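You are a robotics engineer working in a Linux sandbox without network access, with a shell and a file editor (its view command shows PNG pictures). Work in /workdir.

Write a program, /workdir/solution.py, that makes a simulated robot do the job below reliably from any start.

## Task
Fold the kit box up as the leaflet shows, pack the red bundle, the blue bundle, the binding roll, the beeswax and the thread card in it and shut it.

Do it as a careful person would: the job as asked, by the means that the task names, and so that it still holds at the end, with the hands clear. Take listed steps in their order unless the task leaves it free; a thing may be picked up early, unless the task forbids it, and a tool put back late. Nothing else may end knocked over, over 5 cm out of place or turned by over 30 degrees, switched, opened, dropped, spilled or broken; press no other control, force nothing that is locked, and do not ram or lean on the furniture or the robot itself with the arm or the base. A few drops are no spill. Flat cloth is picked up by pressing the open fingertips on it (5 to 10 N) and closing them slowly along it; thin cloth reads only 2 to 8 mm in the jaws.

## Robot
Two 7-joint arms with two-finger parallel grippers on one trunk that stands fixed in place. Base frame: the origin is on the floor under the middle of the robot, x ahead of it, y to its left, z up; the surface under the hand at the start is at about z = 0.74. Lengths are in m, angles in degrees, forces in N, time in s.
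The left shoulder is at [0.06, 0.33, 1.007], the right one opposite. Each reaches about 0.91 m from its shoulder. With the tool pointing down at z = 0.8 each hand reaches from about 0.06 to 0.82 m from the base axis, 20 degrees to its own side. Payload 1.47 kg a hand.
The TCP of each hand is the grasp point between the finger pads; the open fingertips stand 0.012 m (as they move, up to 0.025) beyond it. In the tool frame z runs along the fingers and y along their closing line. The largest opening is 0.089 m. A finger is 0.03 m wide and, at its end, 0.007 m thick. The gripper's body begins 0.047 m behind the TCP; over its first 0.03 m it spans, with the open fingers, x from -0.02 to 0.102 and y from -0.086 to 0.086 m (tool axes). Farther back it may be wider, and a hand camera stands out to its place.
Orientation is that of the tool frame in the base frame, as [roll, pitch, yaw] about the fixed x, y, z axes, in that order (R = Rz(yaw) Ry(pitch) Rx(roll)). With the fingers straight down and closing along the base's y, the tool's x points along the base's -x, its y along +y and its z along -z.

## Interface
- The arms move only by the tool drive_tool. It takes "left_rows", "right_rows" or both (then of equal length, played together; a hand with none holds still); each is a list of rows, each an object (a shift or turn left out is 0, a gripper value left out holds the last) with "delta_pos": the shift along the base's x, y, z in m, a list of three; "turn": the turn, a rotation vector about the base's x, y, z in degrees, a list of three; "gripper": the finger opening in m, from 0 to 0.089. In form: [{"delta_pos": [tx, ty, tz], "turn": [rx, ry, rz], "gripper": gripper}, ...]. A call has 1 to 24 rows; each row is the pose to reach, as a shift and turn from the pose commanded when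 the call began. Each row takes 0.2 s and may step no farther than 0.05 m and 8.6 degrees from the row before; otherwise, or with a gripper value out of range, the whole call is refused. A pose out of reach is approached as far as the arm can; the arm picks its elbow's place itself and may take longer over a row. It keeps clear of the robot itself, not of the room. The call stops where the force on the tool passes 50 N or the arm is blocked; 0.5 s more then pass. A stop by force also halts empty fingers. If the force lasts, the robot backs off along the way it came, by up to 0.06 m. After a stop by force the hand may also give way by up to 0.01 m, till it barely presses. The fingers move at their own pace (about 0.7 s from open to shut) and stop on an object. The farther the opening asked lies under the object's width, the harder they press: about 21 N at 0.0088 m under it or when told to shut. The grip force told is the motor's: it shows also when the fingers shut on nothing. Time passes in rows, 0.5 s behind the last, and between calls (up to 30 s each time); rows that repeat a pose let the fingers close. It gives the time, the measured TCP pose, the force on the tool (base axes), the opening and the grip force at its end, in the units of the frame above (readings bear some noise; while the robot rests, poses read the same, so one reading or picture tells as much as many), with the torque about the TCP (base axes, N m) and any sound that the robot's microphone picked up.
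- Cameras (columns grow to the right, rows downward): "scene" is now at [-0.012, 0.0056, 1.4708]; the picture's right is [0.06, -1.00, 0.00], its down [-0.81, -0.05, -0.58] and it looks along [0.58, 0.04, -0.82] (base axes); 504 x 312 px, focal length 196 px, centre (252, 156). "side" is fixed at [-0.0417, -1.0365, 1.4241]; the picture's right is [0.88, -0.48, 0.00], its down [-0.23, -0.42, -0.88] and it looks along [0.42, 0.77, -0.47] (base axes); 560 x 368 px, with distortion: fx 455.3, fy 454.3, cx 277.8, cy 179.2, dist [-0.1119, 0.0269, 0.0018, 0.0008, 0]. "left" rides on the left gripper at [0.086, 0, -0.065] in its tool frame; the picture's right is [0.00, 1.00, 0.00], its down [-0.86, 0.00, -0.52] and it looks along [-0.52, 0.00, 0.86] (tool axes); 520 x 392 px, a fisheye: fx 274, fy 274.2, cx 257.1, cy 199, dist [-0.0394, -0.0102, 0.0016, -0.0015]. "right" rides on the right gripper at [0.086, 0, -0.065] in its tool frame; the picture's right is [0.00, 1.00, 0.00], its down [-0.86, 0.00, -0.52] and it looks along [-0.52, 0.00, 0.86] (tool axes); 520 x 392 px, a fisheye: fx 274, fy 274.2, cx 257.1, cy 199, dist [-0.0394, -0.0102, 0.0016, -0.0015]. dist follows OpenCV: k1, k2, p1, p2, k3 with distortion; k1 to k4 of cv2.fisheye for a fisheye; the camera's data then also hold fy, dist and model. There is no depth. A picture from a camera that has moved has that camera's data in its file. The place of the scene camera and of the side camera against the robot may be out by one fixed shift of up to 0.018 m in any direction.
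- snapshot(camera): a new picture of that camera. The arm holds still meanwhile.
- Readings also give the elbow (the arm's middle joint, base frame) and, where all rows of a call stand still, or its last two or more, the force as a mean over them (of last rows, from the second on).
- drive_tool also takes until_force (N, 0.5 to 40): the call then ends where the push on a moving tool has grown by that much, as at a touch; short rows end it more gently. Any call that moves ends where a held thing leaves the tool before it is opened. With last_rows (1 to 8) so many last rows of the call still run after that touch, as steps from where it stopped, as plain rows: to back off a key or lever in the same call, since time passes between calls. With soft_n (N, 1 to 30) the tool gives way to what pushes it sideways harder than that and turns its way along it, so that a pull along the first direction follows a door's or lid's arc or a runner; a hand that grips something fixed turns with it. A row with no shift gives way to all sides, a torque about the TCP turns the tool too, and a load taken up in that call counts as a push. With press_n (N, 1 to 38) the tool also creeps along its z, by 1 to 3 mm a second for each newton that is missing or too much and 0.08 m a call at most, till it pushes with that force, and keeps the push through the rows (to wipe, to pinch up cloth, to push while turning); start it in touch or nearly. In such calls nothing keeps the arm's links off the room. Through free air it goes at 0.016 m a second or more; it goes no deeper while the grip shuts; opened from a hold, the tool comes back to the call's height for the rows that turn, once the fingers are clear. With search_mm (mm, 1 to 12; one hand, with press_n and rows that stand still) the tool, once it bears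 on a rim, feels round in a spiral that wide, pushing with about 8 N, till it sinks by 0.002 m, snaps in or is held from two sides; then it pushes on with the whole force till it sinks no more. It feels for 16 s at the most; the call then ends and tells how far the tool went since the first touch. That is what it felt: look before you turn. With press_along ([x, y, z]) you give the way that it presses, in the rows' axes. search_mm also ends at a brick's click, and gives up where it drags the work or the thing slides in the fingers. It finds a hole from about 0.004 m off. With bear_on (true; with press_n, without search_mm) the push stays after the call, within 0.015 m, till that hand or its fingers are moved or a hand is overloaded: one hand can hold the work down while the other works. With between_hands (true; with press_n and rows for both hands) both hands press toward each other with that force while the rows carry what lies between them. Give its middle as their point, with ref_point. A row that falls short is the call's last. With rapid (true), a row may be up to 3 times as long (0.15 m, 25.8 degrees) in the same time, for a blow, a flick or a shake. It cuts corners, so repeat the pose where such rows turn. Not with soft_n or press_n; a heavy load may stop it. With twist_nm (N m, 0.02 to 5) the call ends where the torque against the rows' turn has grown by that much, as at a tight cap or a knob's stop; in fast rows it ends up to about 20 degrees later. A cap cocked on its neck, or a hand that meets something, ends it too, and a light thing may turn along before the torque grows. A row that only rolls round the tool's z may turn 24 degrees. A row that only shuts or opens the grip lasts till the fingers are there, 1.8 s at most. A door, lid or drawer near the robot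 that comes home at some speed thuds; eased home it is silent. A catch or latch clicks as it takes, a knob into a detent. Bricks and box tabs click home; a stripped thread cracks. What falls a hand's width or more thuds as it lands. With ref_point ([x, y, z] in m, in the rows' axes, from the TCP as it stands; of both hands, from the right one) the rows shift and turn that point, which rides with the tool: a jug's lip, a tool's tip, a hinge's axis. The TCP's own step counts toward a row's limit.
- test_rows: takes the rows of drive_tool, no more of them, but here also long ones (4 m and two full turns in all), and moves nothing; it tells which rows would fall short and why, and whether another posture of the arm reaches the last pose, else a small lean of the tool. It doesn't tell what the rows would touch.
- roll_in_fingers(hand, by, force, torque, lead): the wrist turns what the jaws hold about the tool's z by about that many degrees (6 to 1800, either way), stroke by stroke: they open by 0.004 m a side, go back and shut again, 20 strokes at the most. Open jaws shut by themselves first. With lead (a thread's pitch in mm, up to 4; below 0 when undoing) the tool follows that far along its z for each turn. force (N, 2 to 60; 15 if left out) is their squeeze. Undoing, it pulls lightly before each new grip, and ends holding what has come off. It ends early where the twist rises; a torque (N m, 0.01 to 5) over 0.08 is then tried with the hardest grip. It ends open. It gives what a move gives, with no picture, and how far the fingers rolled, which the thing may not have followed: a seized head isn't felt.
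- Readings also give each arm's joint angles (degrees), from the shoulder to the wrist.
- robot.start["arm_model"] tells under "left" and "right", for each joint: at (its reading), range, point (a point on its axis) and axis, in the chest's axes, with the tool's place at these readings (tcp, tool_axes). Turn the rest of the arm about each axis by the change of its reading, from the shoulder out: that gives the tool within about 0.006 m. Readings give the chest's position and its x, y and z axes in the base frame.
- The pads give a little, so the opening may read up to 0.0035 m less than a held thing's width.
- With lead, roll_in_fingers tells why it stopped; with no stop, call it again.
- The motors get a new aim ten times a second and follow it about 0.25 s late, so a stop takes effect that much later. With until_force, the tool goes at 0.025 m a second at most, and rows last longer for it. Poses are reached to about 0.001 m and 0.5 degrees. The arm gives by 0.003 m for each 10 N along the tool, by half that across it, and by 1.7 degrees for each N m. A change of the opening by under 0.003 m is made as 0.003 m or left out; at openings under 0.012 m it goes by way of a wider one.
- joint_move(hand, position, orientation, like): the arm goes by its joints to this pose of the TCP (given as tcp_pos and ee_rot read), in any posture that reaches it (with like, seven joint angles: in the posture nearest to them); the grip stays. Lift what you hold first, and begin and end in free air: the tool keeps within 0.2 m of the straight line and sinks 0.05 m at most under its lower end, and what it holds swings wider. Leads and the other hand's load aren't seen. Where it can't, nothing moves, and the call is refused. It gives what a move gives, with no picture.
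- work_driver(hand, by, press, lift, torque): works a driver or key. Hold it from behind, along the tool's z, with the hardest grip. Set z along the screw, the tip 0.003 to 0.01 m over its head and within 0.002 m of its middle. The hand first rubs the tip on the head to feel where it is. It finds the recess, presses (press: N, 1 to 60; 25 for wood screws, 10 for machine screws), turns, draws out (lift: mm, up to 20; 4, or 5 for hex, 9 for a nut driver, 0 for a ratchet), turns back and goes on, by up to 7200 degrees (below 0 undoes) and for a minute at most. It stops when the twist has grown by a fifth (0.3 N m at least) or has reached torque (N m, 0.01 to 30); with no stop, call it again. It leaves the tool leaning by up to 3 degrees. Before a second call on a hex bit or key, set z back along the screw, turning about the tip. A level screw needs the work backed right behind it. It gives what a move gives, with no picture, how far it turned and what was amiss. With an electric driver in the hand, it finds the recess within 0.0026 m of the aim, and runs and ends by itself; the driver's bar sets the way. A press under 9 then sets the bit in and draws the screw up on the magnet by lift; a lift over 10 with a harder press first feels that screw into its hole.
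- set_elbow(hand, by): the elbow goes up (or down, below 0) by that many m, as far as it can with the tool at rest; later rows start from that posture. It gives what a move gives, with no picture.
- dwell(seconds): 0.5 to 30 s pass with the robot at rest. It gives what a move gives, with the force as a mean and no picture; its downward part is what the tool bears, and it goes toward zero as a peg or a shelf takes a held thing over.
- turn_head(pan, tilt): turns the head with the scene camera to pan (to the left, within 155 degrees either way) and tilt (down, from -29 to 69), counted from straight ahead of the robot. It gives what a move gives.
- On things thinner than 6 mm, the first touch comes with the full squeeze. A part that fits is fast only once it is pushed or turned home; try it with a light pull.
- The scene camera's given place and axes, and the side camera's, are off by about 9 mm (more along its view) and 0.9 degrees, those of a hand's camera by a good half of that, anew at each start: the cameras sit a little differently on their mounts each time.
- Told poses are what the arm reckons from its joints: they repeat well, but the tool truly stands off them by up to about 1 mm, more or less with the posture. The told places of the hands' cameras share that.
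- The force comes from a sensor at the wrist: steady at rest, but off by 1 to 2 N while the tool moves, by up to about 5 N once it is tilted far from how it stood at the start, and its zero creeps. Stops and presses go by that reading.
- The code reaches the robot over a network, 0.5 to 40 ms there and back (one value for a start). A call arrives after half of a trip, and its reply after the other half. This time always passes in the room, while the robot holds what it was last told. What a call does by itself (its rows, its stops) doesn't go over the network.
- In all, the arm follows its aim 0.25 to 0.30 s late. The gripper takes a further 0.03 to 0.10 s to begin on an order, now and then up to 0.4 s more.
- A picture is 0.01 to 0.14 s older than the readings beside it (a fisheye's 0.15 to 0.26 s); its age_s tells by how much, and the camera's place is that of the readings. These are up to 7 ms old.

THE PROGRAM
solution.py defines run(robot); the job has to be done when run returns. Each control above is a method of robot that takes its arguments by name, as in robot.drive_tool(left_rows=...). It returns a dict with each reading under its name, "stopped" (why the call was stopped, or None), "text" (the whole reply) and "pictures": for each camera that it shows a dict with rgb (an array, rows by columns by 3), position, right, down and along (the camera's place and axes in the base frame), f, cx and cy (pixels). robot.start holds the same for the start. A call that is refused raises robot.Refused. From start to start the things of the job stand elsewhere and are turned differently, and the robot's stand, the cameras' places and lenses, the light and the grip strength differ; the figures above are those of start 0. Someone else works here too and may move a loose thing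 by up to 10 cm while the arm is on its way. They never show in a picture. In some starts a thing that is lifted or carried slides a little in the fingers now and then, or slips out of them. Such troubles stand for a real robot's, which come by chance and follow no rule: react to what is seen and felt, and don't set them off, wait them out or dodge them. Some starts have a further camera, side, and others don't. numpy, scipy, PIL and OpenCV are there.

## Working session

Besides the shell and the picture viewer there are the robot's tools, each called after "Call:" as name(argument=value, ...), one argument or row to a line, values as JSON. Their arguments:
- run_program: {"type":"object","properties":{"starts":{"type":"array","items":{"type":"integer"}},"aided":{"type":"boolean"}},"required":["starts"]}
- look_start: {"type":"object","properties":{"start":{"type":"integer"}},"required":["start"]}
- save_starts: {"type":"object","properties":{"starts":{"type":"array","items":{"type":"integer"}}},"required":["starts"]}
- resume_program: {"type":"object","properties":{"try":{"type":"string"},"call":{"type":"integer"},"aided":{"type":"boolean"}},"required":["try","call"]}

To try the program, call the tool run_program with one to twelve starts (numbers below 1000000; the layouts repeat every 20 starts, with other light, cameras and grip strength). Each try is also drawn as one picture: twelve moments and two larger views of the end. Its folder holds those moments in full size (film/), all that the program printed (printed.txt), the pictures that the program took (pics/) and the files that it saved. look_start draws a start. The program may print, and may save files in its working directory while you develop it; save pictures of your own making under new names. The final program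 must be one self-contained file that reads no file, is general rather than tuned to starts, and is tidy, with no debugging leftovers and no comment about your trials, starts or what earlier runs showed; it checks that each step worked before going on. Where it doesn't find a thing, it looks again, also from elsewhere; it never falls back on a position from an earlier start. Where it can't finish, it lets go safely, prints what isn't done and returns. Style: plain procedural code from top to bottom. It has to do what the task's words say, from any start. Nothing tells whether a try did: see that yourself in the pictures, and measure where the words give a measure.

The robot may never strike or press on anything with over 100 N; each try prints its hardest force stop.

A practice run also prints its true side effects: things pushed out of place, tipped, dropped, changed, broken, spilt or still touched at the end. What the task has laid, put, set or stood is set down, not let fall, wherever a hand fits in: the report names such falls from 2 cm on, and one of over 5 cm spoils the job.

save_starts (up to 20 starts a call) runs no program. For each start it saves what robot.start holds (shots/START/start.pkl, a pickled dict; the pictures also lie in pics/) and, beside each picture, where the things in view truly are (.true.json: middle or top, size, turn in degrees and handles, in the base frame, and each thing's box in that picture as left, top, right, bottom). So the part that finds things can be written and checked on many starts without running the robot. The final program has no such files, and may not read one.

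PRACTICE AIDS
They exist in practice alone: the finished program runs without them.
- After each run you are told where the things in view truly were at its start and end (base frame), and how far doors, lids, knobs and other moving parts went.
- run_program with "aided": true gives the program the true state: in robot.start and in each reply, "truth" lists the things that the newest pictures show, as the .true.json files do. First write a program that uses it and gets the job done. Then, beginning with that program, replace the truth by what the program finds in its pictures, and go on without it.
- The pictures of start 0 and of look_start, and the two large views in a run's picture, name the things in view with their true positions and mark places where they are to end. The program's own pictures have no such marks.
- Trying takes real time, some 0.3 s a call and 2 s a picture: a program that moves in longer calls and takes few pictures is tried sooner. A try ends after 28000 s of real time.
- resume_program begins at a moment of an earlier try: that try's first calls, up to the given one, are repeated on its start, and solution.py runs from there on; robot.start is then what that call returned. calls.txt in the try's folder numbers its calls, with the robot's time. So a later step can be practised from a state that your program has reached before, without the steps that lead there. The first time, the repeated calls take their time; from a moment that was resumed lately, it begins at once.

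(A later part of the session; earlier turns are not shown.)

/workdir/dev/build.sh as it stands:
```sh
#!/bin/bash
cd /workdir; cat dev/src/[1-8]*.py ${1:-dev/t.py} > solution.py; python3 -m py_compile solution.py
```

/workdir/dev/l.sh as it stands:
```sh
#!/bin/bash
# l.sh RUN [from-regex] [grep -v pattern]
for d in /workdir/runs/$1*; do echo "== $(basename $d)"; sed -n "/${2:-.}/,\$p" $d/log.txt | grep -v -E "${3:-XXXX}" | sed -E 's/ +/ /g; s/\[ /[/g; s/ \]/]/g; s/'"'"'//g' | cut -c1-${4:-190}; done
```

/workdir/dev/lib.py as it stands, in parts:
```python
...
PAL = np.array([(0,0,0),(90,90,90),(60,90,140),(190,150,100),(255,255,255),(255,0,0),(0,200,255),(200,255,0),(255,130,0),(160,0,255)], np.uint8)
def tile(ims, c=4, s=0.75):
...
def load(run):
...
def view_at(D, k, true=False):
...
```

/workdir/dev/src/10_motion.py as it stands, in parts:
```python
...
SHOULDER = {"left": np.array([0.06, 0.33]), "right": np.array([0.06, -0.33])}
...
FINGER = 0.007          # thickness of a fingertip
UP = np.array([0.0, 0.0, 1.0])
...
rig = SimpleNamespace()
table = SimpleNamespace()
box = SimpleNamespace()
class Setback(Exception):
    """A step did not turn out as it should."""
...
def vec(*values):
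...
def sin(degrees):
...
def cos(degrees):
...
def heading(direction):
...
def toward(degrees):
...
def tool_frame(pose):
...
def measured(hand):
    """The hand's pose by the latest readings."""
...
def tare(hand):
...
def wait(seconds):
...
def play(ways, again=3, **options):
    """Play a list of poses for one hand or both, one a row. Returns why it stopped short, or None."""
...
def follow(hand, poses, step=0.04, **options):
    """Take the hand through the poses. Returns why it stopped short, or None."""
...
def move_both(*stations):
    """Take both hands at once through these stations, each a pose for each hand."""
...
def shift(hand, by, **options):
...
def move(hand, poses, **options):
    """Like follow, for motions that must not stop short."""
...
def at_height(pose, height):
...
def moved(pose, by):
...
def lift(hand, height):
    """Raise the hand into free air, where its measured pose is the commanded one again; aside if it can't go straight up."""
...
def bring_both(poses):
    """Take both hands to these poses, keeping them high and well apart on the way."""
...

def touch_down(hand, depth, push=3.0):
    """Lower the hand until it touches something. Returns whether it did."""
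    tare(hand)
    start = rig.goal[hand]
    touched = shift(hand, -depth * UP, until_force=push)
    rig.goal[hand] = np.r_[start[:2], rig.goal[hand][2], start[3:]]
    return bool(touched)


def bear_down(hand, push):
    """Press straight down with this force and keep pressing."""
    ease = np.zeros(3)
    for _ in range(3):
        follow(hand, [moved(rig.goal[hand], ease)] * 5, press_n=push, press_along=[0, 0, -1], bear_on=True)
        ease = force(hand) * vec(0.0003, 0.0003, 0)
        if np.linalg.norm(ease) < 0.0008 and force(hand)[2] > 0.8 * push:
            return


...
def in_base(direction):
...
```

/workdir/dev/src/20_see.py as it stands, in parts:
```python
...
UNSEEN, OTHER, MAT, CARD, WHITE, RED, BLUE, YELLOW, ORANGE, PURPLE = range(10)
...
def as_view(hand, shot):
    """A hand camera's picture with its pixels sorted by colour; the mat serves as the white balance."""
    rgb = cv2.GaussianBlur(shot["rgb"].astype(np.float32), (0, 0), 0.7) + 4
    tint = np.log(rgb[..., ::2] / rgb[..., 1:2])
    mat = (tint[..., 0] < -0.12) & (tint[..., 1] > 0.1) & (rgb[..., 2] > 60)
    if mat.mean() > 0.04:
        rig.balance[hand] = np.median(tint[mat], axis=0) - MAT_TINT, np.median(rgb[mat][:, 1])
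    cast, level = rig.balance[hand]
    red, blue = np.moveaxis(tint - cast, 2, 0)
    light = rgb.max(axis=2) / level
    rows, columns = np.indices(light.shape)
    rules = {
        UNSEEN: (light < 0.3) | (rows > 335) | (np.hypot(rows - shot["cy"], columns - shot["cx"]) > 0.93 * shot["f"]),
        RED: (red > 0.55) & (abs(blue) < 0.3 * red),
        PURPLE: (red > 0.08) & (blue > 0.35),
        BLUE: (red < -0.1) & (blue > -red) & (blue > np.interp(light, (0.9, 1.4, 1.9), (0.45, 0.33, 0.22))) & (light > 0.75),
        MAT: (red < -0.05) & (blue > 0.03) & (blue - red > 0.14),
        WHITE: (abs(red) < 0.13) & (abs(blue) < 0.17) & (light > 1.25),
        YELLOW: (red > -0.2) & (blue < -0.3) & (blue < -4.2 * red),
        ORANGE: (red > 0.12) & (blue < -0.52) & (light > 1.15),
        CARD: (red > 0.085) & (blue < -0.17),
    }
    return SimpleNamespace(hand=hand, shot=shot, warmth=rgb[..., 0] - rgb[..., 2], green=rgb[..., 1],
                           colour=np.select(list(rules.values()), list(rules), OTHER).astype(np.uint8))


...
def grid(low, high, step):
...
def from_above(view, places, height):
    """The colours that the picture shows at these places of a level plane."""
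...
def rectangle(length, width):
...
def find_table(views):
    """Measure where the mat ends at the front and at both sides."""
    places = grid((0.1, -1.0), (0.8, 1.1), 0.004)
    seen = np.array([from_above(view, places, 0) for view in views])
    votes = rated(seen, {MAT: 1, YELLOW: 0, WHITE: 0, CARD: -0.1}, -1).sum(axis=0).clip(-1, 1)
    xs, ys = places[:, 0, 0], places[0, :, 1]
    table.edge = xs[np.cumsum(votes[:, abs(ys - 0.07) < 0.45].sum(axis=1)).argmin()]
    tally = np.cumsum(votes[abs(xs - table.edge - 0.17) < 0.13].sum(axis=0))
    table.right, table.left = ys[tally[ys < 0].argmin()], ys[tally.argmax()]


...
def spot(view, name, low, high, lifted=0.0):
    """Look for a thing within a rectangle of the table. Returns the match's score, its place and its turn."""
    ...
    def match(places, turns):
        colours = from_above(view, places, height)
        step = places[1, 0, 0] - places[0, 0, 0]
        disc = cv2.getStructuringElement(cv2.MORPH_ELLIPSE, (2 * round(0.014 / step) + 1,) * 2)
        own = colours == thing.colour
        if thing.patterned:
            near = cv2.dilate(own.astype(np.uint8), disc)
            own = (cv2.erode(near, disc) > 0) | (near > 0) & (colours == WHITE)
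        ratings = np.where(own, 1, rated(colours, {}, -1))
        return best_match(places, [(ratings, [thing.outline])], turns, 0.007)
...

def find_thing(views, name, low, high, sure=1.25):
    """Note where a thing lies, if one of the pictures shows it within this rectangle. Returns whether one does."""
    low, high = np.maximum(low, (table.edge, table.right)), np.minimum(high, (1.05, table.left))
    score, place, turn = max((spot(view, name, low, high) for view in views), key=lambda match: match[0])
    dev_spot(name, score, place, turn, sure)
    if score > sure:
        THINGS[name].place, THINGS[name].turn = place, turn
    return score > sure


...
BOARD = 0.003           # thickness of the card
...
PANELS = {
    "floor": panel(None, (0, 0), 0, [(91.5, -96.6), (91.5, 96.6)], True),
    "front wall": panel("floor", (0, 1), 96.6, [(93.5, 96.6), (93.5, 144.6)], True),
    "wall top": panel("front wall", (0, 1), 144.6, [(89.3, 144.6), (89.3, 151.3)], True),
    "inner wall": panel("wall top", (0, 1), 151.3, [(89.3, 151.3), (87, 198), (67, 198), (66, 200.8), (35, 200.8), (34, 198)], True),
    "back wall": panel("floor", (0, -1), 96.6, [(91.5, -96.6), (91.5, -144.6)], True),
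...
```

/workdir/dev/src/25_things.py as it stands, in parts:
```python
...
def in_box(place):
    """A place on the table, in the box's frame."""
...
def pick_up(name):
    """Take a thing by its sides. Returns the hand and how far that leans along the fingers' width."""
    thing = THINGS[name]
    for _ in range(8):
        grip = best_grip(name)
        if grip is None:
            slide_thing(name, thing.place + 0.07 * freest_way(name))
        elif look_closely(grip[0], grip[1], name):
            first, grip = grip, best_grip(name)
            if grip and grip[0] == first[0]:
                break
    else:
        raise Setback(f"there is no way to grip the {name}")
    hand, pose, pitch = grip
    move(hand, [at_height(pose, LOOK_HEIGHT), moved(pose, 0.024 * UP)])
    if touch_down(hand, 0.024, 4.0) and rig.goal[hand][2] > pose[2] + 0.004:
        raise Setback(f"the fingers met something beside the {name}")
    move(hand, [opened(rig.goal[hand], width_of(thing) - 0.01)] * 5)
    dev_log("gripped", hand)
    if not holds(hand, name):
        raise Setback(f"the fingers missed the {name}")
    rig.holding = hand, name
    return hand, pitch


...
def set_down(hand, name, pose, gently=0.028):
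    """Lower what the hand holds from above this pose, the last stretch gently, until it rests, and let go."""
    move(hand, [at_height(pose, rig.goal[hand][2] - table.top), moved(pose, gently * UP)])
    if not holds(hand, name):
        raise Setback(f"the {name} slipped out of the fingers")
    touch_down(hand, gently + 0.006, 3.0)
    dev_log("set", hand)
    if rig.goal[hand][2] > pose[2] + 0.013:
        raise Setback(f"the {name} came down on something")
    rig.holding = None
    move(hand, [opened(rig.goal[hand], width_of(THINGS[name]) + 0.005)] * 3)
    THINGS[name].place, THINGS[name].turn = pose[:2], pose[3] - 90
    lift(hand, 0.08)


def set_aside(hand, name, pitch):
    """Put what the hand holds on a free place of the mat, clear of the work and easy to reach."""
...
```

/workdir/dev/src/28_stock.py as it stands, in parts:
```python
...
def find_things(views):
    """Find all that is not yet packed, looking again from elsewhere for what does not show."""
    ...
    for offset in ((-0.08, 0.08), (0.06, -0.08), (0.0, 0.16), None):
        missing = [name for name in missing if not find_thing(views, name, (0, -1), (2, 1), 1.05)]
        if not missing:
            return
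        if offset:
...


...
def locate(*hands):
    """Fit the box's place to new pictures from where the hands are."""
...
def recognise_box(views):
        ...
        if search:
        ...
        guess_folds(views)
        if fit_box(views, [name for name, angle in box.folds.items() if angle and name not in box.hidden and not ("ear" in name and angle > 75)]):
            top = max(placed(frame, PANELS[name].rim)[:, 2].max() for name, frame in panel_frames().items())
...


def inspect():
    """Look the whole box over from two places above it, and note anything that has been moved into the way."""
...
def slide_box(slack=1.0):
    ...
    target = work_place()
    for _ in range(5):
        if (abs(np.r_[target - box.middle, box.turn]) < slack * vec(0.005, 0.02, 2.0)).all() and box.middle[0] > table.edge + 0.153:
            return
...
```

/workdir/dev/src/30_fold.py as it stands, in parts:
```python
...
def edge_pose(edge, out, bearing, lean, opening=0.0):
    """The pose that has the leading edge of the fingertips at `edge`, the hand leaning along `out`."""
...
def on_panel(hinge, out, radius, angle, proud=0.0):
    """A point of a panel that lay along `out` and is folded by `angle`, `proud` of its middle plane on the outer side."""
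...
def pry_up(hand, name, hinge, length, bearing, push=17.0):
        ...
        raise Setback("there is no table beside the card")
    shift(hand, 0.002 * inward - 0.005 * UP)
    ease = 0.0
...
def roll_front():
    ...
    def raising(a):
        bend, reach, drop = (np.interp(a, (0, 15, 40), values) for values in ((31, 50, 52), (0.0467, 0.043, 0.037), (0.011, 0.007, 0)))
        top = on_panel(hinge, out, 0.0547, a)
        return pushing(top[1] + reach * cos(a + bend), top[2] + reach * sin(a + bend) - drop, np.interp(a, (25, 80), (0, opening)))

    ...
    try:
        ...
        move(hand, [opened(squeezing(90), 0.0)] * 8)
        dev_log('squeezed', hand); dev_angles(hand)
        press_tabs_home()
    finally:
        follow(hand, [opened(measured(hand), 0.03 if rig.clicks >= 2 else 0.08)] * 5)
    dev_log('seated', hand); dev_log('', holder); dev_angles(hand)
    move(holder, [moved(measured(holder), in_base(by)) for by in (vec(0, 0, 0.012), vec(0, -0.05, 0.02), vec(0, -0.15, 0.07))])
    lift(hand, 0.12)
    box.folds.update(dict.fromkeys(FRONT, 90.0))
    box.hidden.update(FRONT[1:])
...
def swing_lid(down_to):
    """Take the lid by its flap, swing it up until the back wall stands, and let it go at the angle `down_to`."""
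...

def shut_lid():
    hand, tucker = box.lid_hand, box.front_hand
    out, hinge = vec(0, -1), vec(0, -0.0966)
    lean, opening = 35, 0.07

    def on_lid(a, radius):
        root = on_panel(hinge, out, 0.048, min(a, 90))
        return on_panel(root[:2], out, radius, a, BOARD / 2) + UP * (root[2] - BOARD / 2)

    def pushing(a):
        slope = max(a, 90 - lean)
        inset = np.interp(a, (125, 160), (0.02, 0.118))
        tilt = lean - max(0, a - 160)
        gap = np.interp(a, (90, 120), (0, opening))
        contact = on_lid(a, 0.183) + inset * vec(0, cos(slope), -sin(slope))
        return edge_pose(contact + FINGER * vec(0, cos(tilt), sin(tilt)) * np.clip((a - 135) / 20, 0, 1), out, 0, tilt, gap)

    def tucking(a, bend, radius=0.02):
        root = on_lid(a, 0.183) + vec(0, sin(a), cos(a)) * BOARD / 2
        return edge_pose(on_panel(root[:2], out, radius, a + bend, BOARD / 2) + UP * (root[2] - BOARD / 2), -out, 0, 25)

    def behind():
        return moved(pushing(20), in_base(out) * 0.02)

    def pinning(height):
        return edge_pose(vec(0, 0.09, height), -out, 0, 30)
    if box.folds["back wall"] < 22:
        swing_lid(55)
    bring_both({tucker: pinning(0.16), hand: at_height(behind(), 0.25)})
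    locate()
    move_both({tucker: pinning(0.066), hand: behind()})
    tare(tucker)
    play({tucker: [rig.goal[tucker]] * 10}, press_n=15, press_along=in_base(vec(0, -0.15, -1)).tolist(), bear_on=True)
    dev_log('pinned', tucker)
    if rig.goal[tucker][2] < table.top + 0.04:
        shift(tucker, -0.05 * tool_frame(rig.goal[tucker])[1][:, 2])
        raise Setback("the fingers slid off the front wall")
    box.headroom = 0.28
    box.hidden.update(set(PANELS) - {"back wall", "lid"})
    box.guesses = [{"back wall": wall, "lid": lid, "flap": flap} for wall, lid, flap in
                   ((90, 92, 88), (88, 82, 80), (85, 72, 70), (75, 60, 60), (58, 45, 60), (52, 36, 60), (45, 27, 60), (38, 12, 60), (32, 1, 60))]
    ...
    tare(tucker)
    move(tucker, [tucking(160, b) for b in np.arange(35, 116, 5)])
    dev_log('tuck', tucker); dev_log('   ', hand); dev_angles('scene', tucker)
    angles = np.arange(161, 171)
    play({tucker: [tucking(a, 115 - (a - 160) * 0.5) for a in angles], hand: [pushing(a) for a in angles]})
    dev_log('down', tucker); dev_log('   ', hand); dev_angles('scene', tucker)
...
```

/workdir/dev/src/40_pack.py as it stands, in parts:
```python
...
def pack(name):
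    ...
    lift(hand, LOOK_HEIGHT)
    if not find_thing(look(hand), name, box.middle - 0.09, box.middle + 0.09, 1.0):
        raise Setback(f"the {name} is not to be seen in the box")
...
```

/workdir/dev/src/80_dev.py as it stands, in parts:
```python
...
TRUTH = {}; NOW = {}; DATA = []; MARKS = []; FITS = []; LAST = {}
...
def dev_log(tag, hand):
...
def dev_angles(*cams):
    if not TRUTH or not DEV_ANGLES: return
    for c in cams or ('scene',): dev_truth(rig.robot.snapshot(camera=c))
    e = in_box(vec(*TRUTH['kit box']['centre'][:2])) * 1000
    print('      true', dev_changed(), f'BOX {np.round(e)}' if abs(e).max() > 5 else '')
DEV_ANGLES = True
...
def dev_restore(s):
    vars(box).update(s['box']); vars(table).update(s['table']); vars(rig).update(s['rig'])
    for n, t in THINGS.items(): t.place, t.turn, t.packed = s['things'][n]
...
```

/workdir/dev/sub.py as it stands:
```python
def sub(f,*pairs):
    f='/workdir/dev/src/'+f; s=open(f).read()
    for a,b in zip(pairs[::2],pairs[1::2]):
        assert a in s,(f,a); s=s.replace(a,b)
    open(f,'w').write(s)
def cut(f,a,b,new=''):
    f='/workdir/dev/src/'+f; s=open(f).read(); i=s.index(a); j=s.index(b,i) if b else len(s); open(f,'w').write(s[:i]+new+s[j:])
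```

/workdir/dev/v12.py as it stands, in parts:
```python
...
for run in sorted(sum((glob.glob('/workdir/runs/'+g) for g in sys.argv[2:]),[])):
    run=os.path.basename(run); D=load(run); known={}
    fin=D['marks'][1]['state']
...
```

```bash
cd /workdir && cat > dev/v14.py <<'E'
exec(open('/workdir/dev/lib.py').read())
for run,k in (('053_start83',3),('053_start94',86),('046_start62',110),('053_start96',98),('046_start68',0),('046_start68',96),('046_start68',120)):
    D=load(run); v=view_at(D,k); fin=D['marks'][1]['state']; vars(table).update(fin['table']); rig.mount=fin['rig']['mount']
    print(run,k,spot(v,'binding roll',vec(table.edge,table.right),vec(1.05,table.left))[:2],np.round([table.edge,table.right,table.left],3))
import os
ims=[]
for run in ('053_start83','053_start94','046_start68','053_start96'):
    D=load(run); fin=D['marks'][1]['state']; vs=[view_at(D,k) for k in range(4)]; vars(table).update(fin['table']); rig.mount=fin['rig']['mount']
    P=grid((0.1,-1.0),(1.4,1.1),0.004); seen=np.array([from_above(v,P,0) for v in vs]); c=np.zeros(P.shape[:2],int)
    for s in seen: c=np.where((s!=UNSEEN)&(c!=MAT),s,c)
    im=PAL[c].copy(); f=lambda x,y:(int((y+1)/.004),int((x-.1)/.004))
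    cv2.rectangle(im,f(table.edge,table.right),f(1.05,table.left),(255,0,0)); ims.append(im[::-1,::-1])
tile(ims,2,1)
E
python3 dev/v14.py
```

```text
053_start83 3 (1.1545674800872803, array([ 1.013, -0.301])) [ 0.252 -0.7    0.668]
053_start94 86 (1.0585641860961914, array([0.317, 0.418])) [ 0.324 -0.696  0.672]
046_start62 110 (1.0036371946334839, array([0.36 , 0.574])) [ 0.376 -0.596  0.768]
053_start96 98 (0.9610775113105774, array([0.932, 0.436])) [ 0.252 -0.652  0.716]
046_start68 0 (0.6620907783508301, array([0.671, 0.828])) [ 0.376 -0.548  0.816]
046_start68 96 (0.7716915011405945, array([0.359, 0.587])) [ 0.376 -0.548  0.816]
046_start68 120 (0.7285315990447998, array([0.359, 0.587])) [ 0.376 -0.548  0.816]
```

View /workdir/pics/v.png

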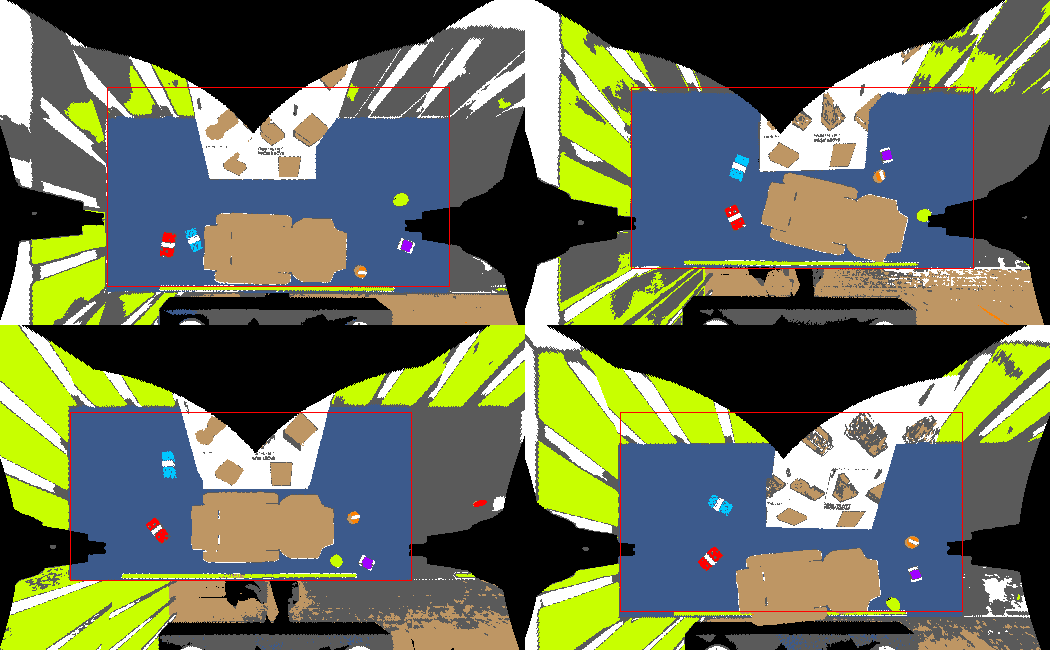

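```bash
cd /workdir && python3 - <<'E'
exec(open('dev/sub.py').read())
sub('20_see.py',
'''    """Measure where the mat ends at the front and at both sides."""
    places = grid((0.1, -1.0), (0.8, 1.1), 0.004)''','''    """Measure where the mat ends on all four sides."""
    places = grid((0.1, -1.0), (1.2, 1.1), 0.004)''',
'''    table.edge = xs[np.cumsum(votes[:, abs(ys - 0.07) < 0.45].sum(axis=1)).argmin()]
''','''    tally = np.cumsum(votes[:, abs(ys - 0.07) < 0.55].sum(axis=1))
    table.edge, table.back = xs[tally[xs < 0.7].argmin()], xs[tally.argmax()]
''',
'''        own = colours == thing.colour
''','''        own = (colours == thing.colour) & ((places > (table.edge, table.right)) & (places < (table.back, table.left))).all(axis=2)
''',
'np.minimum(high, (1.05, table.left))','np.minimum(high, (table.back, table.left))',
'(red > -0.2) & (blue < -0.3)','(red > -0.17) & (blue < -0.3)',
'sure=1.25','sure=1.05')
sub('28_stock.py','find_thing(views, name, (0, -1), (2, 1), 1.05)','find_thing(views, name, (0, -1), (2, 1))',
'''[name for name, angle in box.folds.items() if angle and name not in box.hidden and not ("ear" in name and angle > 75)]''',
'''[name for name, angle in box.folds.items() if angle and name not in box.hidden and not (name.endswith(" ear") and angle > 75)]''',
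'for _ in range(5):\n        if (abs(np.r_[target','for _ in range(8):\n        if (abs(np.r_[target',
'vec(0.005, 0.02, 2.0)','vec(0.005, 0.02, 2.5)')
cut('10_motion.py','def touch_down','def bear_down','''def touch_down(hand, depth, push=3.0):
    """Lower the hand gently until it feels a touch twice at one height. Returns whether it did."""
    tare(hand)
    start, last = rig.goal[hand], np.inf
    while follow(hand, [moved(start, -depth * UP)], 0.003, until_force=push):
        height = rig.goal[hand][2]
        rig.goal[hand] = np.r_[start[:2], height, start[3:]]
        if height > last - 0.0015:
            return True
        last = height
    return False


''')
sub('30_fold.py',
'shift(hand, 0.002 * inward - 0.005 * UP)','''# The arm gives in such a way that a push toward its shoulder lifts the fingertip off the table.
    shift(hand, 0.002 * inward - (0.0047 + 0.003 * inward[:2] @ toward(heading(SHOULDER[hand] - beside[:2]))) * UP)''',
'''        bend, reach, drop = (np.interp(a, (0, 15, 40), values) for values in ((31, 50, 52), (0.0467, 0.043, 0.037), (0.011, 0.007, 0)))
''','''        bend, reach = (np.interp(a, (0, 15, 40), values) for values in ((31, 50, 52), (0.0467, 0.043, 0.037)))
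        drop = np.interp(a, (0, 4, 15, 40), (0.017, 0.012, 0.007, 0))
''',
'''        dev_log('squeezed', hand); dev_angles(hand)
''','''        dev_log('squeezed', hand); dev_angles(hand)
        if rig.reading[hand + "_gripper_width"] < 2 * BOARD:
            raise Setback("the front wall did not come up")
''',
'''    move(holder, [moved(measured(holder), in_base(by)) for by in (vec(0, 0, 0.012), vec(0, -0.05, 0.02), vec(0, -0.15, 0.07))])
    lift(hand, 0.12)
''','''    lift(hand, 0.08)
    move(hand, [moved(rig.goal[hand], in_base(vec(0, 0.12, 0.04)))])
    lift(holder, 0.12)
''',
'''move(tucker, [tucking(160, b) for b in np.arange(35, 116, 5)])''','''move(tucker, [tucking(160, b) for b in np.arange(35, 131, 5)])''',
'tucking(a, 115 - (a - 160) * 0.5)','tucking(a, 130 - (a - 160))')
E
sed -i "s/vars(table).update(fin\['table'\]); rig.mount/vars(table).update(fin['table']); rig.mount/; s/run=os.path.basename(run); D=load(run); known={}/run=os.path.basename(run); D=load(run); known={}; vs=[view_at(D,k) for k in range(4)]; rig.mount=D['marks'][1]['state']['rig']['mount']; table.top=.74; find_table(vs); print(round(table.edge-D['marks'][1]['state']['table']['edge'],3),round(table.back-table.edge,3),end=' | ')/; s/vec(1.05,table.left)/vec(table.back,table.left)/" dev/v12.py; python3 dev/v12.py 'binding roll' '053*' '046*' | tr -d "'"
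```

```text
-0.024 0.692 | -0.024 0.708 | 0.0 0.696 | 0.0 0.696 | 0.0 0.692 | 0.0 0.696 | 0.0 0.7 | -0.016 0.688 | -0.024 0.696 | -0.028 0.696 | -0.016 0.688 | 0.0 0.672 | 0.0 0.696 | 0.0 0.692 | -0.028 0.708 | -0.024 0.696 | 0.0 0.692 | 0.0 0.7 | 0.0 0.7 | -0.024 0.692 | binding roll first survey best [(1.22, 5, 96), (1.22, 7, 76), (1.32, 4, 86), (1.33, 2, 65), (1.35, 4, 72)] 20
  false [(0.82, 60, 102, 422), (0.82, 60, 96, 424), (0.8, 60, 108, 424), (0.79, 93, 14, 560), (0.75, 81, 0, 948), (0.73, 95, 0, 741)]
  close [(0.21, 68, 89, 187), (0.48, 96, 97, 13), (0.48, 96, 106, 10), (1.24, 93, 149, 3)] worst err [(0.21, 68, 89, 187), (0.48, 96, 97, 13)]
  inbox [(1.19, 80, 148, 6), (1.2, 86, 101, 2), (1.23, 91, 99, 4), (1.24, 90, 83, 1)] worst err [(1.19, 80, 148, 6), (1.27, 87, 91, 5)]
```

```bash
cd /workdir && sed -i 's/sure=1.05/sure=1.0/' dev/src/20_see.py && sed -i 's/box.middle + 0.09, 1.0)/box.middle + 0.09)/' dev/src/40_pack.py; grep -H -B2 -A7 'slip t=\|slipped out' runs/0[345]*/log.txt | grep -E 'gripped|slip|spot' | sed -E 's/runs\///; s/\/log.txt.//; s/ +/ /g' | cut -c1-150 | head -40; grep -H 'set t=' runs/053*/log.txt runs/046*/log.txt | awk '{print $NF}' | sort | uniq -c | sort -k2 | awk '{printf "%s:%s ", $2,$1}'; grep -h 'lies off' runs/053*/log.txt | tr -d '[]' | awk '{if ($4^2+$5^2>16) print}'
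```

```text
041_start41 gripped t=90.9 r [-42.8 262.5 4.3] F [-0.1 -0.2 -0. ] 0.0435 
041_start41the far side: the beeswax slipped out of the fingers
041_start41 spot#16 red bundle 1.72 [0.635 0.431] err [-2. 2.] 0 
041_start41 spot#16 blue bundle 1.72 [0.427 0.443] err [0. 2.] 0 
041_start41 spot#16 binding roll 1.71 [ 0.653 -0.365] err [-3. 1.] 2 
041_start41 spot#16 beeswax 1.82 [ 0.701 -0.242] err [ 2. -1.] -4 
041_start41 spot#16 thread card 1.72 [ 0.551 -0.427] err [-1. 1.] 0 
045_start41 gripped t=47.5 l [ 146.1 -391.1 4.4] F [ 0.1 0.1 -0.2] 0.0481 
045_start41 slip t=52.4 l [ 163.2 -441.7 34.7] F [-0.1 0.1 -0.4] 0.038 heard: thud
045_start41the far side: the blue bundle slipped out of the fingers
045_start41 spot#14 red bundle 1.70 [0.636 0.431] err [-1. 2.] 0 
045_start41 spot#14 blue bundle 1.70 [0.425 0.442] err [0. 2.] -2 
045_start41 spot#14 binding roll 1.75 [ 0.601 -0.293] err [-2. 0.] -2 
045_start41 spot#14 beeswax 1.82 [ 0.698 -0.242] err [ 2. -1.] 1 
045_start49 gripped t=960.1 l [ 61.9 325.7 5.1] F [ 0. 0.1 -0.1] 0.048 
045_start49 slip t=962.9 l [ 24.5 194. 119.8] F [ 0.3 -0. -0.1] 0.0381 heard: thud
045_start49packing the blue bundle: the blue bundle slipped out of the fingers
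046_start62 gripped t=888.4 r [ 77.2 -447.7 5.5] F [-0.1 0.1 -0.1] 0.0473 
046_start62 slip t=890.3 r [ 77.2 -447.4 231.5] F [-0.2 0.1 0.1] 0.0377 heard: thud
046_start62packing the binding roll: the binding roll slipped out of the fingers
046_start62 spot#105 binding roll 1.74 [ 0.643 -0.35 ] err [0. 4.] -5 
046_start62 spot#105 beeswax 1.65 [ 0.869 -0.248] err [5. 1.] -5 
046_start62 spot#105 thread card 1.77 [ 0.493 -0.396] err [1. 3.] 0 
046_start62 spot#106 binding roll 1.81 [ 0.645 -0.352] err [2. 2.] -5 
046_start62 gripped t=924.4 r [ 78. -444.5 4.6] F [-0.1 -0.1 -0.1] 0.0473 
046_start65 gripped t=896.1 r [ 132.7 -454. 5.4] F [-0. -0.6 -0.1] 0.0437 
046_start65 slip t=900.3 r [ 85.9 -213.4 229.5] F [ 0.1 -0.4 0.1] 0.0331 heard: thud
046_start65packing the beeswax: the beeswax slipped out of the fingers
046_start65 spot#96 beeswax 1.81 [ 0.813 -0.15 ] err [ 2. -2.] -1 
046_start65 spot#96 thread card 1.71 [ 0.44 -0.372] err [-1. 1.] -1 
046_start65 spot#97 beeswax 1.89 [ 0.811 -0.149] err [ 0. -1.] 1 
046_start65 gripped t=930.6 r [ 260.1 -243.7 8.7] F [-0.1 -0.1 -0.4] 0.0437 
0.0421:1 0.0432:20 0.0433:2 0.0435:3 0.0437:3 0.0439:10 0.044:5 0.0441:7 0.0442:2 0.0444:1 0.0445:2 0.0447:1 0.0456:1 0.0464:1 0.0467:1 0.0468:1 0.0471:1 0.0472:1 0.0473:7 0.0474:3 0.0475:5 0.0476:9 0.0477:3 0.0479:7 0.048:21 0.0481:10 0.0483:1 0.0484:5 0.0485:3 0.0493:1    lies off slot  4.  -0.9 0.752
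   lies off slot 4.  1.2 0.752
   lies off slot -0.3 -4.1 0.753
```

```bash
cd /workdir && python3 - <<'E'
exec(open('dev/sub.py').read())
cut('30_fold.py','def shut_lid','', '''def shut_lid():
    """Bring the lid over, tuck its flap in behind the front wall and press it down."""
    hand, tucker = box.lid_hand, box.front_hand
    out, hinge = vec(0, -1), vec(0, -0.0966)
    lean, opening = 35, 0.07

    def on_lid(a, radius):
        root = on_panel(hinge, out, 0.048, min(a, 90))
        return on_panel(root[:2], out, radius, a, BOARD / 2) + UP * (root[2] - BOARD / 2)

    def pushing(a):
        slope = max(a, 90 - lean)
        inset = np.interp(a, (125, 160), (0.02, 0.118))
        tilt = lean - max(0, a - 160)
        gap = np.interp(a, (90, 120), (0, opening))
        contact = on_lid(a, 0.183) + inset * vec(0, cos(slope), -sin(slope))
        return edge_pose(contact + FINGER * vec(0, cos(tilt), sin(tilt)) * np.clip((a - 135) / 20, 0, 1), out, 0, tilt, gap)

    def tucking(a, bend, radius=0.02):
        root = on_lid(a, 0.183) + vec(0, sin(a), cos(a)) * BOARD / 2
        return edge_pose(on_panel(root[:2], out, radius, a + bend, BOARD / 2) + UP * (root[2] - BOARD / 2), -out, 0, 25)

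    def pinning(height):
        return edge_pose(vec(0, 0.09, height), -out, 0, 30)

    def bring_over_by_edge():
        def behind():
            return moved(pushing(20), in_base(out) * 0.02)
        bring_both({tucker: pinning(0.16), hand: at_height(behind(), 0.25)})
        locate()
        move_both({tucker: pinning(0.066), hand: behind()})
        tare(tucker)
        play({tucker: [rig.goal[tucker]] * 10}, press_n=15, press_along=in_base(vec(0, -0.15, -1)).tolist(), bear_on=True)
        dev_log('pinned', tucker)
        if rig.goal[tucker][2] < table.top + 0.04:
            shift(tucker, -0.05 * tool_frame(rig.goal[tucker])[1][:, 2])
            raise Setback("the fingers slid off the front wall")
        box.headroom, box.guesses = 0.28, guesses
        tare(hand)
        move(hand, [pushing(a) for a in np.arange(20, 139, 3)])
        dev_log('shut', hand); dev_angles('scene', tucker)
        move(tucker, [moved(rig.goal[tucker], in_base(vec(0, 0.006, 0.015))), aside])
        move(hand, [pushing(a) for a in np.arange(140, 161, 2)])

    def bring_over_by_root():
        """A lid that has been down before stands tall; it is pushed low, against a finger before the front wall."""
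        behind = moved(pushing(160), in_base(out) * 0.13)
        bring_both({tucker: edge_pose(vec(0, 0.11, 0.015), -out, 0, 30), hand: behind})
        move(tucker, [edge_pose(vec(0, 0.1, 0.015), -out, 0, 30)])
        box.guesses = guesses
        tare(hand)
        for p in np.linspace(behind, moved(pushing(160), in_base(out) * 0.004), 10):
            move(hand, [p], step=0.005)
            dev_log('root', hand); dev_angles('scene', tucker)
        move(tucker, [aside])
        move(hand, [pushing(160)])
    guesses = [{"back wall": wall, "lid": lid, "flap": flap} for wall, lid, flap in
               ((90, 92, 88), (88, 82, 80), (85, 72, 70), (75, 60, 60), (58, 45, 60), (50, 52, 50), (45, 27, 60), (38, 12, 60), (32, 1, 60))]
    aside = edge_pose(vec(0, 0.15, 0.08), -out, 0, 25)
    if box.folds["lid"] > 30:
        bring_over_by_root()
    else:
        if box.folds["back wall"] + box.folds["lid"] < 22:
            swing_lid(55)
        box.hidden.update(set(PANELS) - {"back wall", "lid"})
        bring_over_by_edge()
    dev_log('shut 160', hand); dev_angles('scene', tucker)
    move(tucker, [moved(tucking(160, 35), in_base(vec(0, 0.01, 0.01)))])
    tare(tucker)
    move(tucker, [tucking(160, b) for b in np.arange(35, 131, 5)])
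    dev_log('tuck', tucker); dev_log('   ', hand); dev_angles('scene', tucker)
    angles = np.arange(161, 171)
    play({tucker: [tucking(a, 130 - (a - 160)) for a in angles], hand: [pushing(a) for a in angles]})
    dev_log('down', tucker); dev_log('   ', hand); dev_angles('scene', tucker)
    move(tucker, [moved(rig.goal[tucker], in_base(by)) for by in (vec(0, 0.03, 0.005), vec(0, 0.06, 0.05))])
    move(hand, [pushing(a) for a in np.arange(171, 183)])
    wait(10)
    dev_log('shut', hand); dev_angles('scene', tucker)
    move(hand, [moved(rig.goal[hand], in_base(by)) for by in (vec(0, -0.001, 0.008), vec(0, -0.006, 0.03))])
    inspect()
    if box.folds["back wall"] + box.folds["lid"] < 170:
        raise Setback("the lid does not stay shut")
''')
sub('80_dev.py',"if not TRUTH or not DEV_ANGLES: return","if 'truth' not in rig.robot.start and not TRUTH or not DEV_ANGLES: return",
"    e = in_box(vec(*TRUTH['kit box']['centre'][:2])) * 1000\n","    e = in_box(vec(*TRUTH['kit box']['centre'][:2])) * 1000 if 'kit box' in TRUTH else np.zeros(2)\n","if abs(e).max() > 5","if abs(e).max() > 3",
"vars(box).update(s['box']); vars(table).update(s['table'])","vars(box).update(s['box']); vars(table).update(s['table']); table.back = s['table'].get('back', (table.edge or 0) + 0.68)")
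E
python3 dev/resume.py 053_start94 '#109' 15; awk '$2>1136 && $2<1160' runs/053_start94/calls.txt | tr '\n' ';'
```

```text
time 1073.7 ['701 1073.7 s dwell']
741 1136.8 s dwell;742 1136.8 s snapshot;743 1136.9 s snapshot;744 1138.9 s drive_tool;745 1141.2 s drive_tool;746 1143.8 s drive_tool;747 1144.5 s drive_tool;748 1147.7 s drive_tool;749 1148.4 s drive_tool;750 1149.1 s drive_tool;751 1150.2 s dwell;752 1150.2 s snapshot;753 1150.3 s snapshot;754 1152.2 s drive_tool;755 1153.3 s dwell;756 1153.3 s snapshot;757 1153.4 s snapshot;758 1154.7 s drive_tool;759 1155.7 s drive_tool;760 1159.8 s drive_tool;
```

Call:
resume_program(
  try="053_start94",
  call=701,
  aided=true,
)

```text
start 94: the program ran to its end; ended at 1141 s after 45 calls; force stops 0; side effects: none; picture: runs/055_start94/film.png
truly, at the start (base frame, m): kit box middle [0.542, -0.059, 0.741], turned 167.0 degrees; red bundle middle [0.523, 0.254, 0.749], turned -155.0 degrees; kit box inside top [0.542, -0.061, 0.743], turned 167.0 degrees; blue bundle middle [0.716, 0.241, 0.749], turned 159.0 degrees; binding roll middle [0.537, -0.489, 0.75], turned 179.0 degrees; beeswax middle [0.689, -0.311, 0.749], turned 17.0 degrees; thread card middle [0.771, -0.338, 0.748], turned -76.0 degrees; kit box lid flap middle [0.465, -0.398, 0.741], turned to 0.0 degrees (shut 90.0, open 0.0); kit box lid middle [0.49, -0.289, 0.741], turned to 0.0 degrees (shut 90.0, open 0.0); kit box right front ear middle [0.456, 0.086, 0.741], turned to -0.0 degrees (shut 90.0, open 0.0); kit box right lid wing middle [0.386, -0.269, 0.741], turned to 0.0 degrees (shut 90.0, open 0.0); kit box left lid wing middle [0.592, -0.316, 0.741], turned to 0.0 degrees (shut 90.0, open 0.0); kit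 box wall top middle [0.575, 0.086, 0.741], turned to -0.0 degrees (shut 90.0, open 0.0); kit box front wall middle [0.569, 0.059, 0.741], turned to -0.0 degrees (shut 90.0, open 0.0); kit box inner wall middle [0.581, 0.112, 0.741], turned to 0.0 degrees (shut 90.0, open 0.0); kit box right side middle [0.429, -0.033, 0.741], turned to 0.0 degrees (shut 90.0, open 0.0)
truly, at the end (base frame, m): kit box middle [0.493, 0.082, 0.741], turned -178.0 degrees; red bundle middle [0.542, 0.042, 0.752], turned 91.0 degrees; kit box inside top [0.493, 0.081, 0.743], turned -178.0 degrees; blue bundle middle [0.466, 0.075, 0.752], turned -179.0 degrees; binding roll middle [0.459, 0.019, 0.753], turned -76.0 degrees; beeswax middle [0.542, 0.131, 0.752], turned -59.0 degrees; thread card middle [0.458, 0.135, 0.751], turned 1.0 degrees; kit box lid middle [0.494, 0.075, 0.788], turned to 93.4 degrees (shut 90.0, open 0.0); kit box wall top middle [0.49, 0.176, 0.79], turned to 85.2 degrees (shut 90.0, open 0.0); kit box left lid wing middle [0.581, 0.082, 0.769], turned to 88.3 degrees (shut 90.0, open 0.0); kit box left side middle [0.585, 0.086, 0.766], turned to 89.3 degrees (shut 90.0, open 0.0); kit box left front ear middle [0.552, 0.178, 0.766], turned to 89.6 degrees (shut 90.0, open 0.0); kit box lid flap middle [0.49, 0.167, 0.767], turned to 86.3 degrees (shut 90.0, open 0.0); kit box inner wall middle [0.49, 0.172, 0.766], turned to 94.0 degrees (shut 90.0, open 0.0); kit box front wall middle [0.489, 0.179, 0.766], turned to 89.4 degrees (shut 90.0, open 0.0); kit box left back ear middle [0.562, -0.008, 0.766], turned to 89.5 degrees (shut 90.0, open 0.0)
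truly, parts that move: kit box lid flap turns from 90 (shut) to 0 (open) degrees: 0 at the start, 0 to 104.7 on the way, 86.3 at the end; kit box lid turns from 90 (shut) to 0 (open) degrees: 0 at the start, 0 to 93.4 on the way, 93.4 at the end; kit box right front ear turns from 90 (shut) to 0 (open) degrees: -0 at the start, -17.8 to 155.9 on the way, 89.6 at the end; kit box right lid wing turns from 90 (shut) to 0 (open) degrees: 0 at the start, 0 to 162.3 on the way, 96.1 at the end; kit box left lid wing turns from 90 (shut) to 0 (open) degrees: 0 at the start, 0 to 149.5 on the way, 88.3 at the end; kit box wall top turns from 90 (shut) to 0 (open) degrees: -0 at the start, -0 to 86.3 on the way, 85.2 at the end; kit box front wall turns from 90 (shut) to 0 (open) degrees: -0 at the start, -0 to 90.6 on the way, 89.4 at the end; kit box inner wall turns from 90 (shut) to 0 (open) degrees: 0 at the start, 0 to 124.7 on the way, 94 at the end
```

```bash
cd /workdir && dev/l.sh 055 . XXX 170; python3 dev/resume.py 053_start94 '#119' 15
```

```text
== 055_start94
15 shutting the lid t=1074.8 real=0
 fit#1 455/2 0.98px at [0.493 0.09] 2.3 err [0.7 3.] -0.7 {wall top: 85.3, flap: 57.7, inner wall: 93.8, front wall: 89.4, far front ear: 89.6, near front ear: 89.6, far 
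 pinned t=1085.1 l [1.8 93.4 48.3] F [-2.9 1.9 11.2] 0.0 
 shut t=1095.1 r [-0.3 -36.5 115.4] F [-0.4 -0.1 1.5] 0.07 
 true {front wall: 90.5, lid: 47.5, near wing: 97.0, far wing: 88.4} BOX [0. -4.]
 shut 160 t=1099.6 r [0.4 -63.5 56.1] F [-0. 1. 5.2] 0.0717 
 true {front wall: 89.4, lid: 75.6, back wall: 85.9, far back ear: 89.4, near back ear: 89.3} BOX [0. -4.]
 tuck t=1106.1 l [-0.9 78.8 82.4] F [0.6 6.5 0.8] 0.0 
 t=1106.1 r [0.9 -66.2 56.1] F [-0.9 -2.9 6.4] 0.0721 
 true {flap: 100.4} BOX [1. -6.]
 down t=1109.2 l [-1.8 85.3 51.8] F [-0.6 3.9 1.2] 0.0 
 t=1109.2 r [1.1 -65.7 50.1] F [-0.4 -1.7 4.7] 0.0721 
 true {flap: 91.2, lid: 84.4} BOX [-0. -8.]
 shut t=1124.0 r [0.9 -65.1 43.8] F [-0.3 -0.2 4.9] 0.0711 
 true {lid: 93.4, back wall: 87.4} BOX [-0. -8.]
 fit#5 955/9 0.99px at [0.499 0.083] 1.8 err [5.6 0.8] -0.2 bw=88(87) l=93(93) {flap: 86.3}
end 1140.8 real=122
time 1162.6 ['762 1162.6 s dwell']
```

```bash
cd /workdir && ls runs/055_start94/film runs/055_start94/pics | tr '\n' ' '; python3 - <<'E'
import cv2,glob,numpy as np
fs=sorted(glob.glob('/workdir/runs/055_start94/film/*.png')); print(cv2.imread(fs[0]).shape)
ims=[cv2.imread(f) for f in fs[4:8]]
cv2.imwrite('/workdir/pics/v.png',np.vstack([np.hstack(ims[:2]),np.hstack(ims[2:])]))
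E
```

```text
runs/055_start94/film: 00_0s.png 01_51s.png 02_88s.png 03_144s.png 04_239s.png 05_330s.png 06_508s.png 07_661s.png 08_823s.png 09_1018s.png 10_1100s.png 11_1141s.png  runs/055_start94/pics: 765_left.json 765_left.png 766_right.json 766_right.png 773_scene.json 773_scene.png 774_left.json 774_left.png 777_scene.json 777_scene.png 778_left.json 778_left.png 782_scene.json 782_scene.png 783_left.json 783_left.png 785_scene.json 785_scene.png 786_left.json 786_left.png 790_scene.json 790_scene.png 791_left.json 791_left.png 800_left.json 800_left.png 801_right.json 801_right.png 804_left.json 804_left.png 805_right.json 805_right.png (400, 640, 3)
```

View /workdir/pics/v.png

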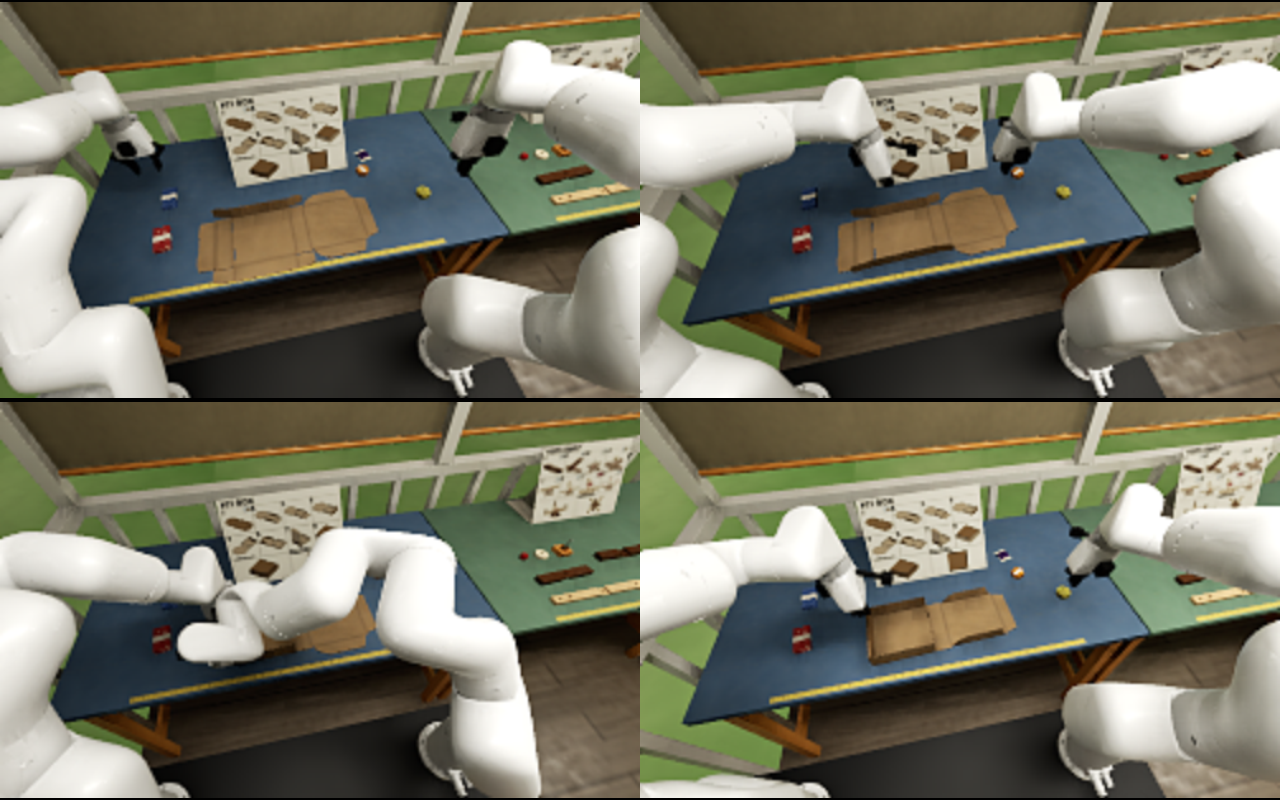

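```bash
cd /workdir && python3 - <<'E'
import cv2,numpy as np
d='/workdir/runs/055_start94/pics/'
ims=[cv2.resize(cv2.imread(d+f)[110:220,170:350],None,fx=3.3,fy=3.3,interpolation=cv2.INTER_CUBIC) for f in ('782_scene.png','790_scene.png')]
cv2.imwrite('/workdir/pics/v.png',np.hstack(ims))
E
```

```text
(no output)
```

View /workdir/pics/v.png

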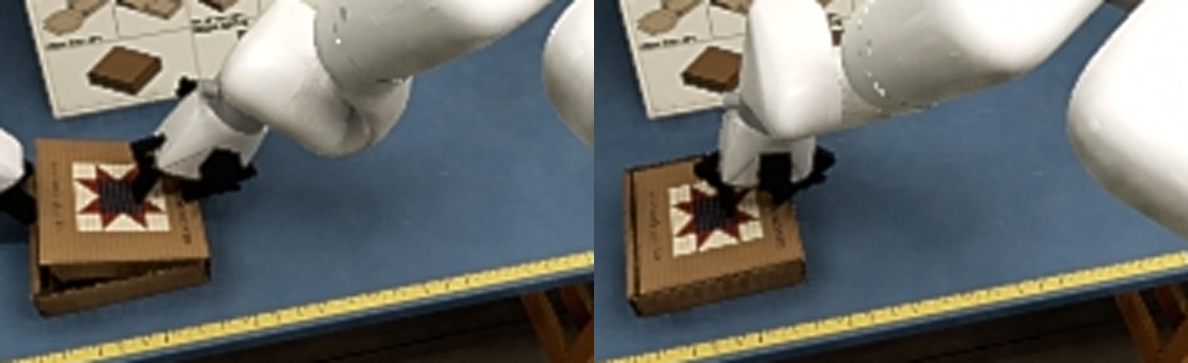

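```bash
cd /workdir && sed -i "s/dev_angles('scene', tucker)/dev_angles('scene', tucker, hand)/" dev/src/30_fold.py && python3 dev/resume.py 053_start94 '#119' 15
```

```text
time 1162.6 ['762 1162.6 s dwell']
```

Call:
resume_program(
  try="053_start94",
  call=762,
  aided=true,
)

```text
start 94: the program ran to its end; ended at 1226 s after 80 calls; force stops 0; side effects: none; picture: runs/056_start94/film.png
truly, at the start (base frame, m): kit box middle [0.542, -0.059, 0.741], turned 167.0 degrees; red bundle middle [0.523, 0.254, 0.749], turned -155.0 degrees; kit box inside top [0.542, -0.061, 0.743], turned 167.0 degrees; blue bundle middle [0.716, 0.241, 0.749], turned 159.0 degrees; binding roll middle [0.537, -0.489, 0.75], turned 179.0 degrees; beeswax middle [0.689, -0.311, 0.749], turned 17.0 degrees; thread card middle [0.771, -0.338, 0.748], turned -76.0 degrees; kit box lid flap middle [0.465, -0.398, 0.741], turned to 0.0 degrees (shut 90.0, open 0.0); kit box lid middle [0.49, -0.289, 0.741], turned to 0.0 degrees (shut 90.0, open 0.0); kit box right front ear middle [0.456, 0.086, 0.741], turned to -0.0 degrees (shut 90.0, open 0.0); kit box right lid wing middle [0.386, -0.269, 0.741], turned to 0.0 degrees (shut 90.0, open 0.0); kit box left lid wing middle [0.592, -0.316, 0.741], turned to 0.0 degrees (shut 90.0, open 0.0); kit box wall top middle [0.575, 0.086, 0.741], turned to -0.0 degrees (shut 90.0, open 0.0); kit box front wall middle [0.569, 0.059, 0.741], turned to -0.0 degrees (shut 90.0, open 0.0); kit box inner wall middle [0.581, 0.112, 0.741], turned to 0.0 degrees (shut 90.0, open 0.0); kit box right side middle [0.429, -0.033, 0.741], turned to 0.0 degrees (shut 90.0, open 0.0)
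truly, at the end (base frame, m): kit box middle [0.494, 0.089, 0.741], turned -178.0 degrees; red bundle middle [0.543, 0.048, 0.752], turned 91.0 degrees; kit box inside top [0.494, 0.087, 0.743], turned -178.0 degrees; blue bundle middle [0.467, 0.081, 0.752], turned -179.0 degrees; binding roll middle [0.46, 0.025, 0.753], turned -76.0 degrees; beeswax middle [0.543, 0.137, 0.752], turned -58.0 degrees; thread card middle [0.459, 0.141, 0.751], turned 2.0 degrees; kit box lid middle [0.494, 0.082, 0.787], turned to 94.2 degrees (shut 90.0, open 0.0); kit box wall top middle [0.49, 0.182, 0.79], turned to 85.1 degrees (shut 90.0, open 0.0); kit box left lid wing middle [0.582, 0.088, 0.768], turned to 88.3 degrees (shut 90.0, open 0.0); kit box left side middle [0.586, 0.092, 0.766], turned to 89.5 degrees (shut 90.0, open 0.0); kit box left back ear middle [0.563, -0.002, 0.766], turned to 89.6 degrees (shut 90.0, open 0.0); kit box inner wall middle [0.491, 0.178, 0.766], turned to 94.0 degrees (shut 90.0, open 0.0); kit box lid flap middle [0.491, 0.174, 0.764], turned to 85.5 degrees (shut 90.0, open 0.0); kit box back wall middle [0.498, -0.009, 0.766], turned to 87.5 degrees (shut 90.0, open 0.0); kit box front wall middle [0.49, 0.185, 0.766], turned to 89.4 degrees (shut 90.0, open 0.0)
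truly, parts that move: kit box lid flap turns from 90 (shut) to 0 (open) degrees: 0 at the start, 0 to 99.8 on the way, 85.5 at the end; kit box lid turns from 90 (shut) to 0 (open) degrees: 0 at the start, 0 to 94.2 on the way, 94.2 at the end; kit box right front ear turns from 90 (shut) to 0 (open) degrees: -0 at the start, -0 to -0 on the way, -0 at the end; kit box right lid wing turns from 90 (shut) to 0 (open) degrees: 0 at the start, 0 to 97 on the way, 95.6 at the end; kit box left lid wing turns from 90 (shut) to 0 (open) degrees: 0 at the start, 0 to 88.4 on the way, 88.3 at the end; kit box wall top turns from 90 (shut) to 0 (open) degrees: -0 at the start, -0 to 85.3 on the way, 85.1 at the end; kit box front wall turns from 90 (shut) to 0 (open) degrees: -0 at the start, -0 to 90.3 on the way, 89.4 at the end; kit box inner wall turns from 90 (shut) to 0 (open) degrees: 0 at the start, 0 to 94 on the way, 94 at the end
```

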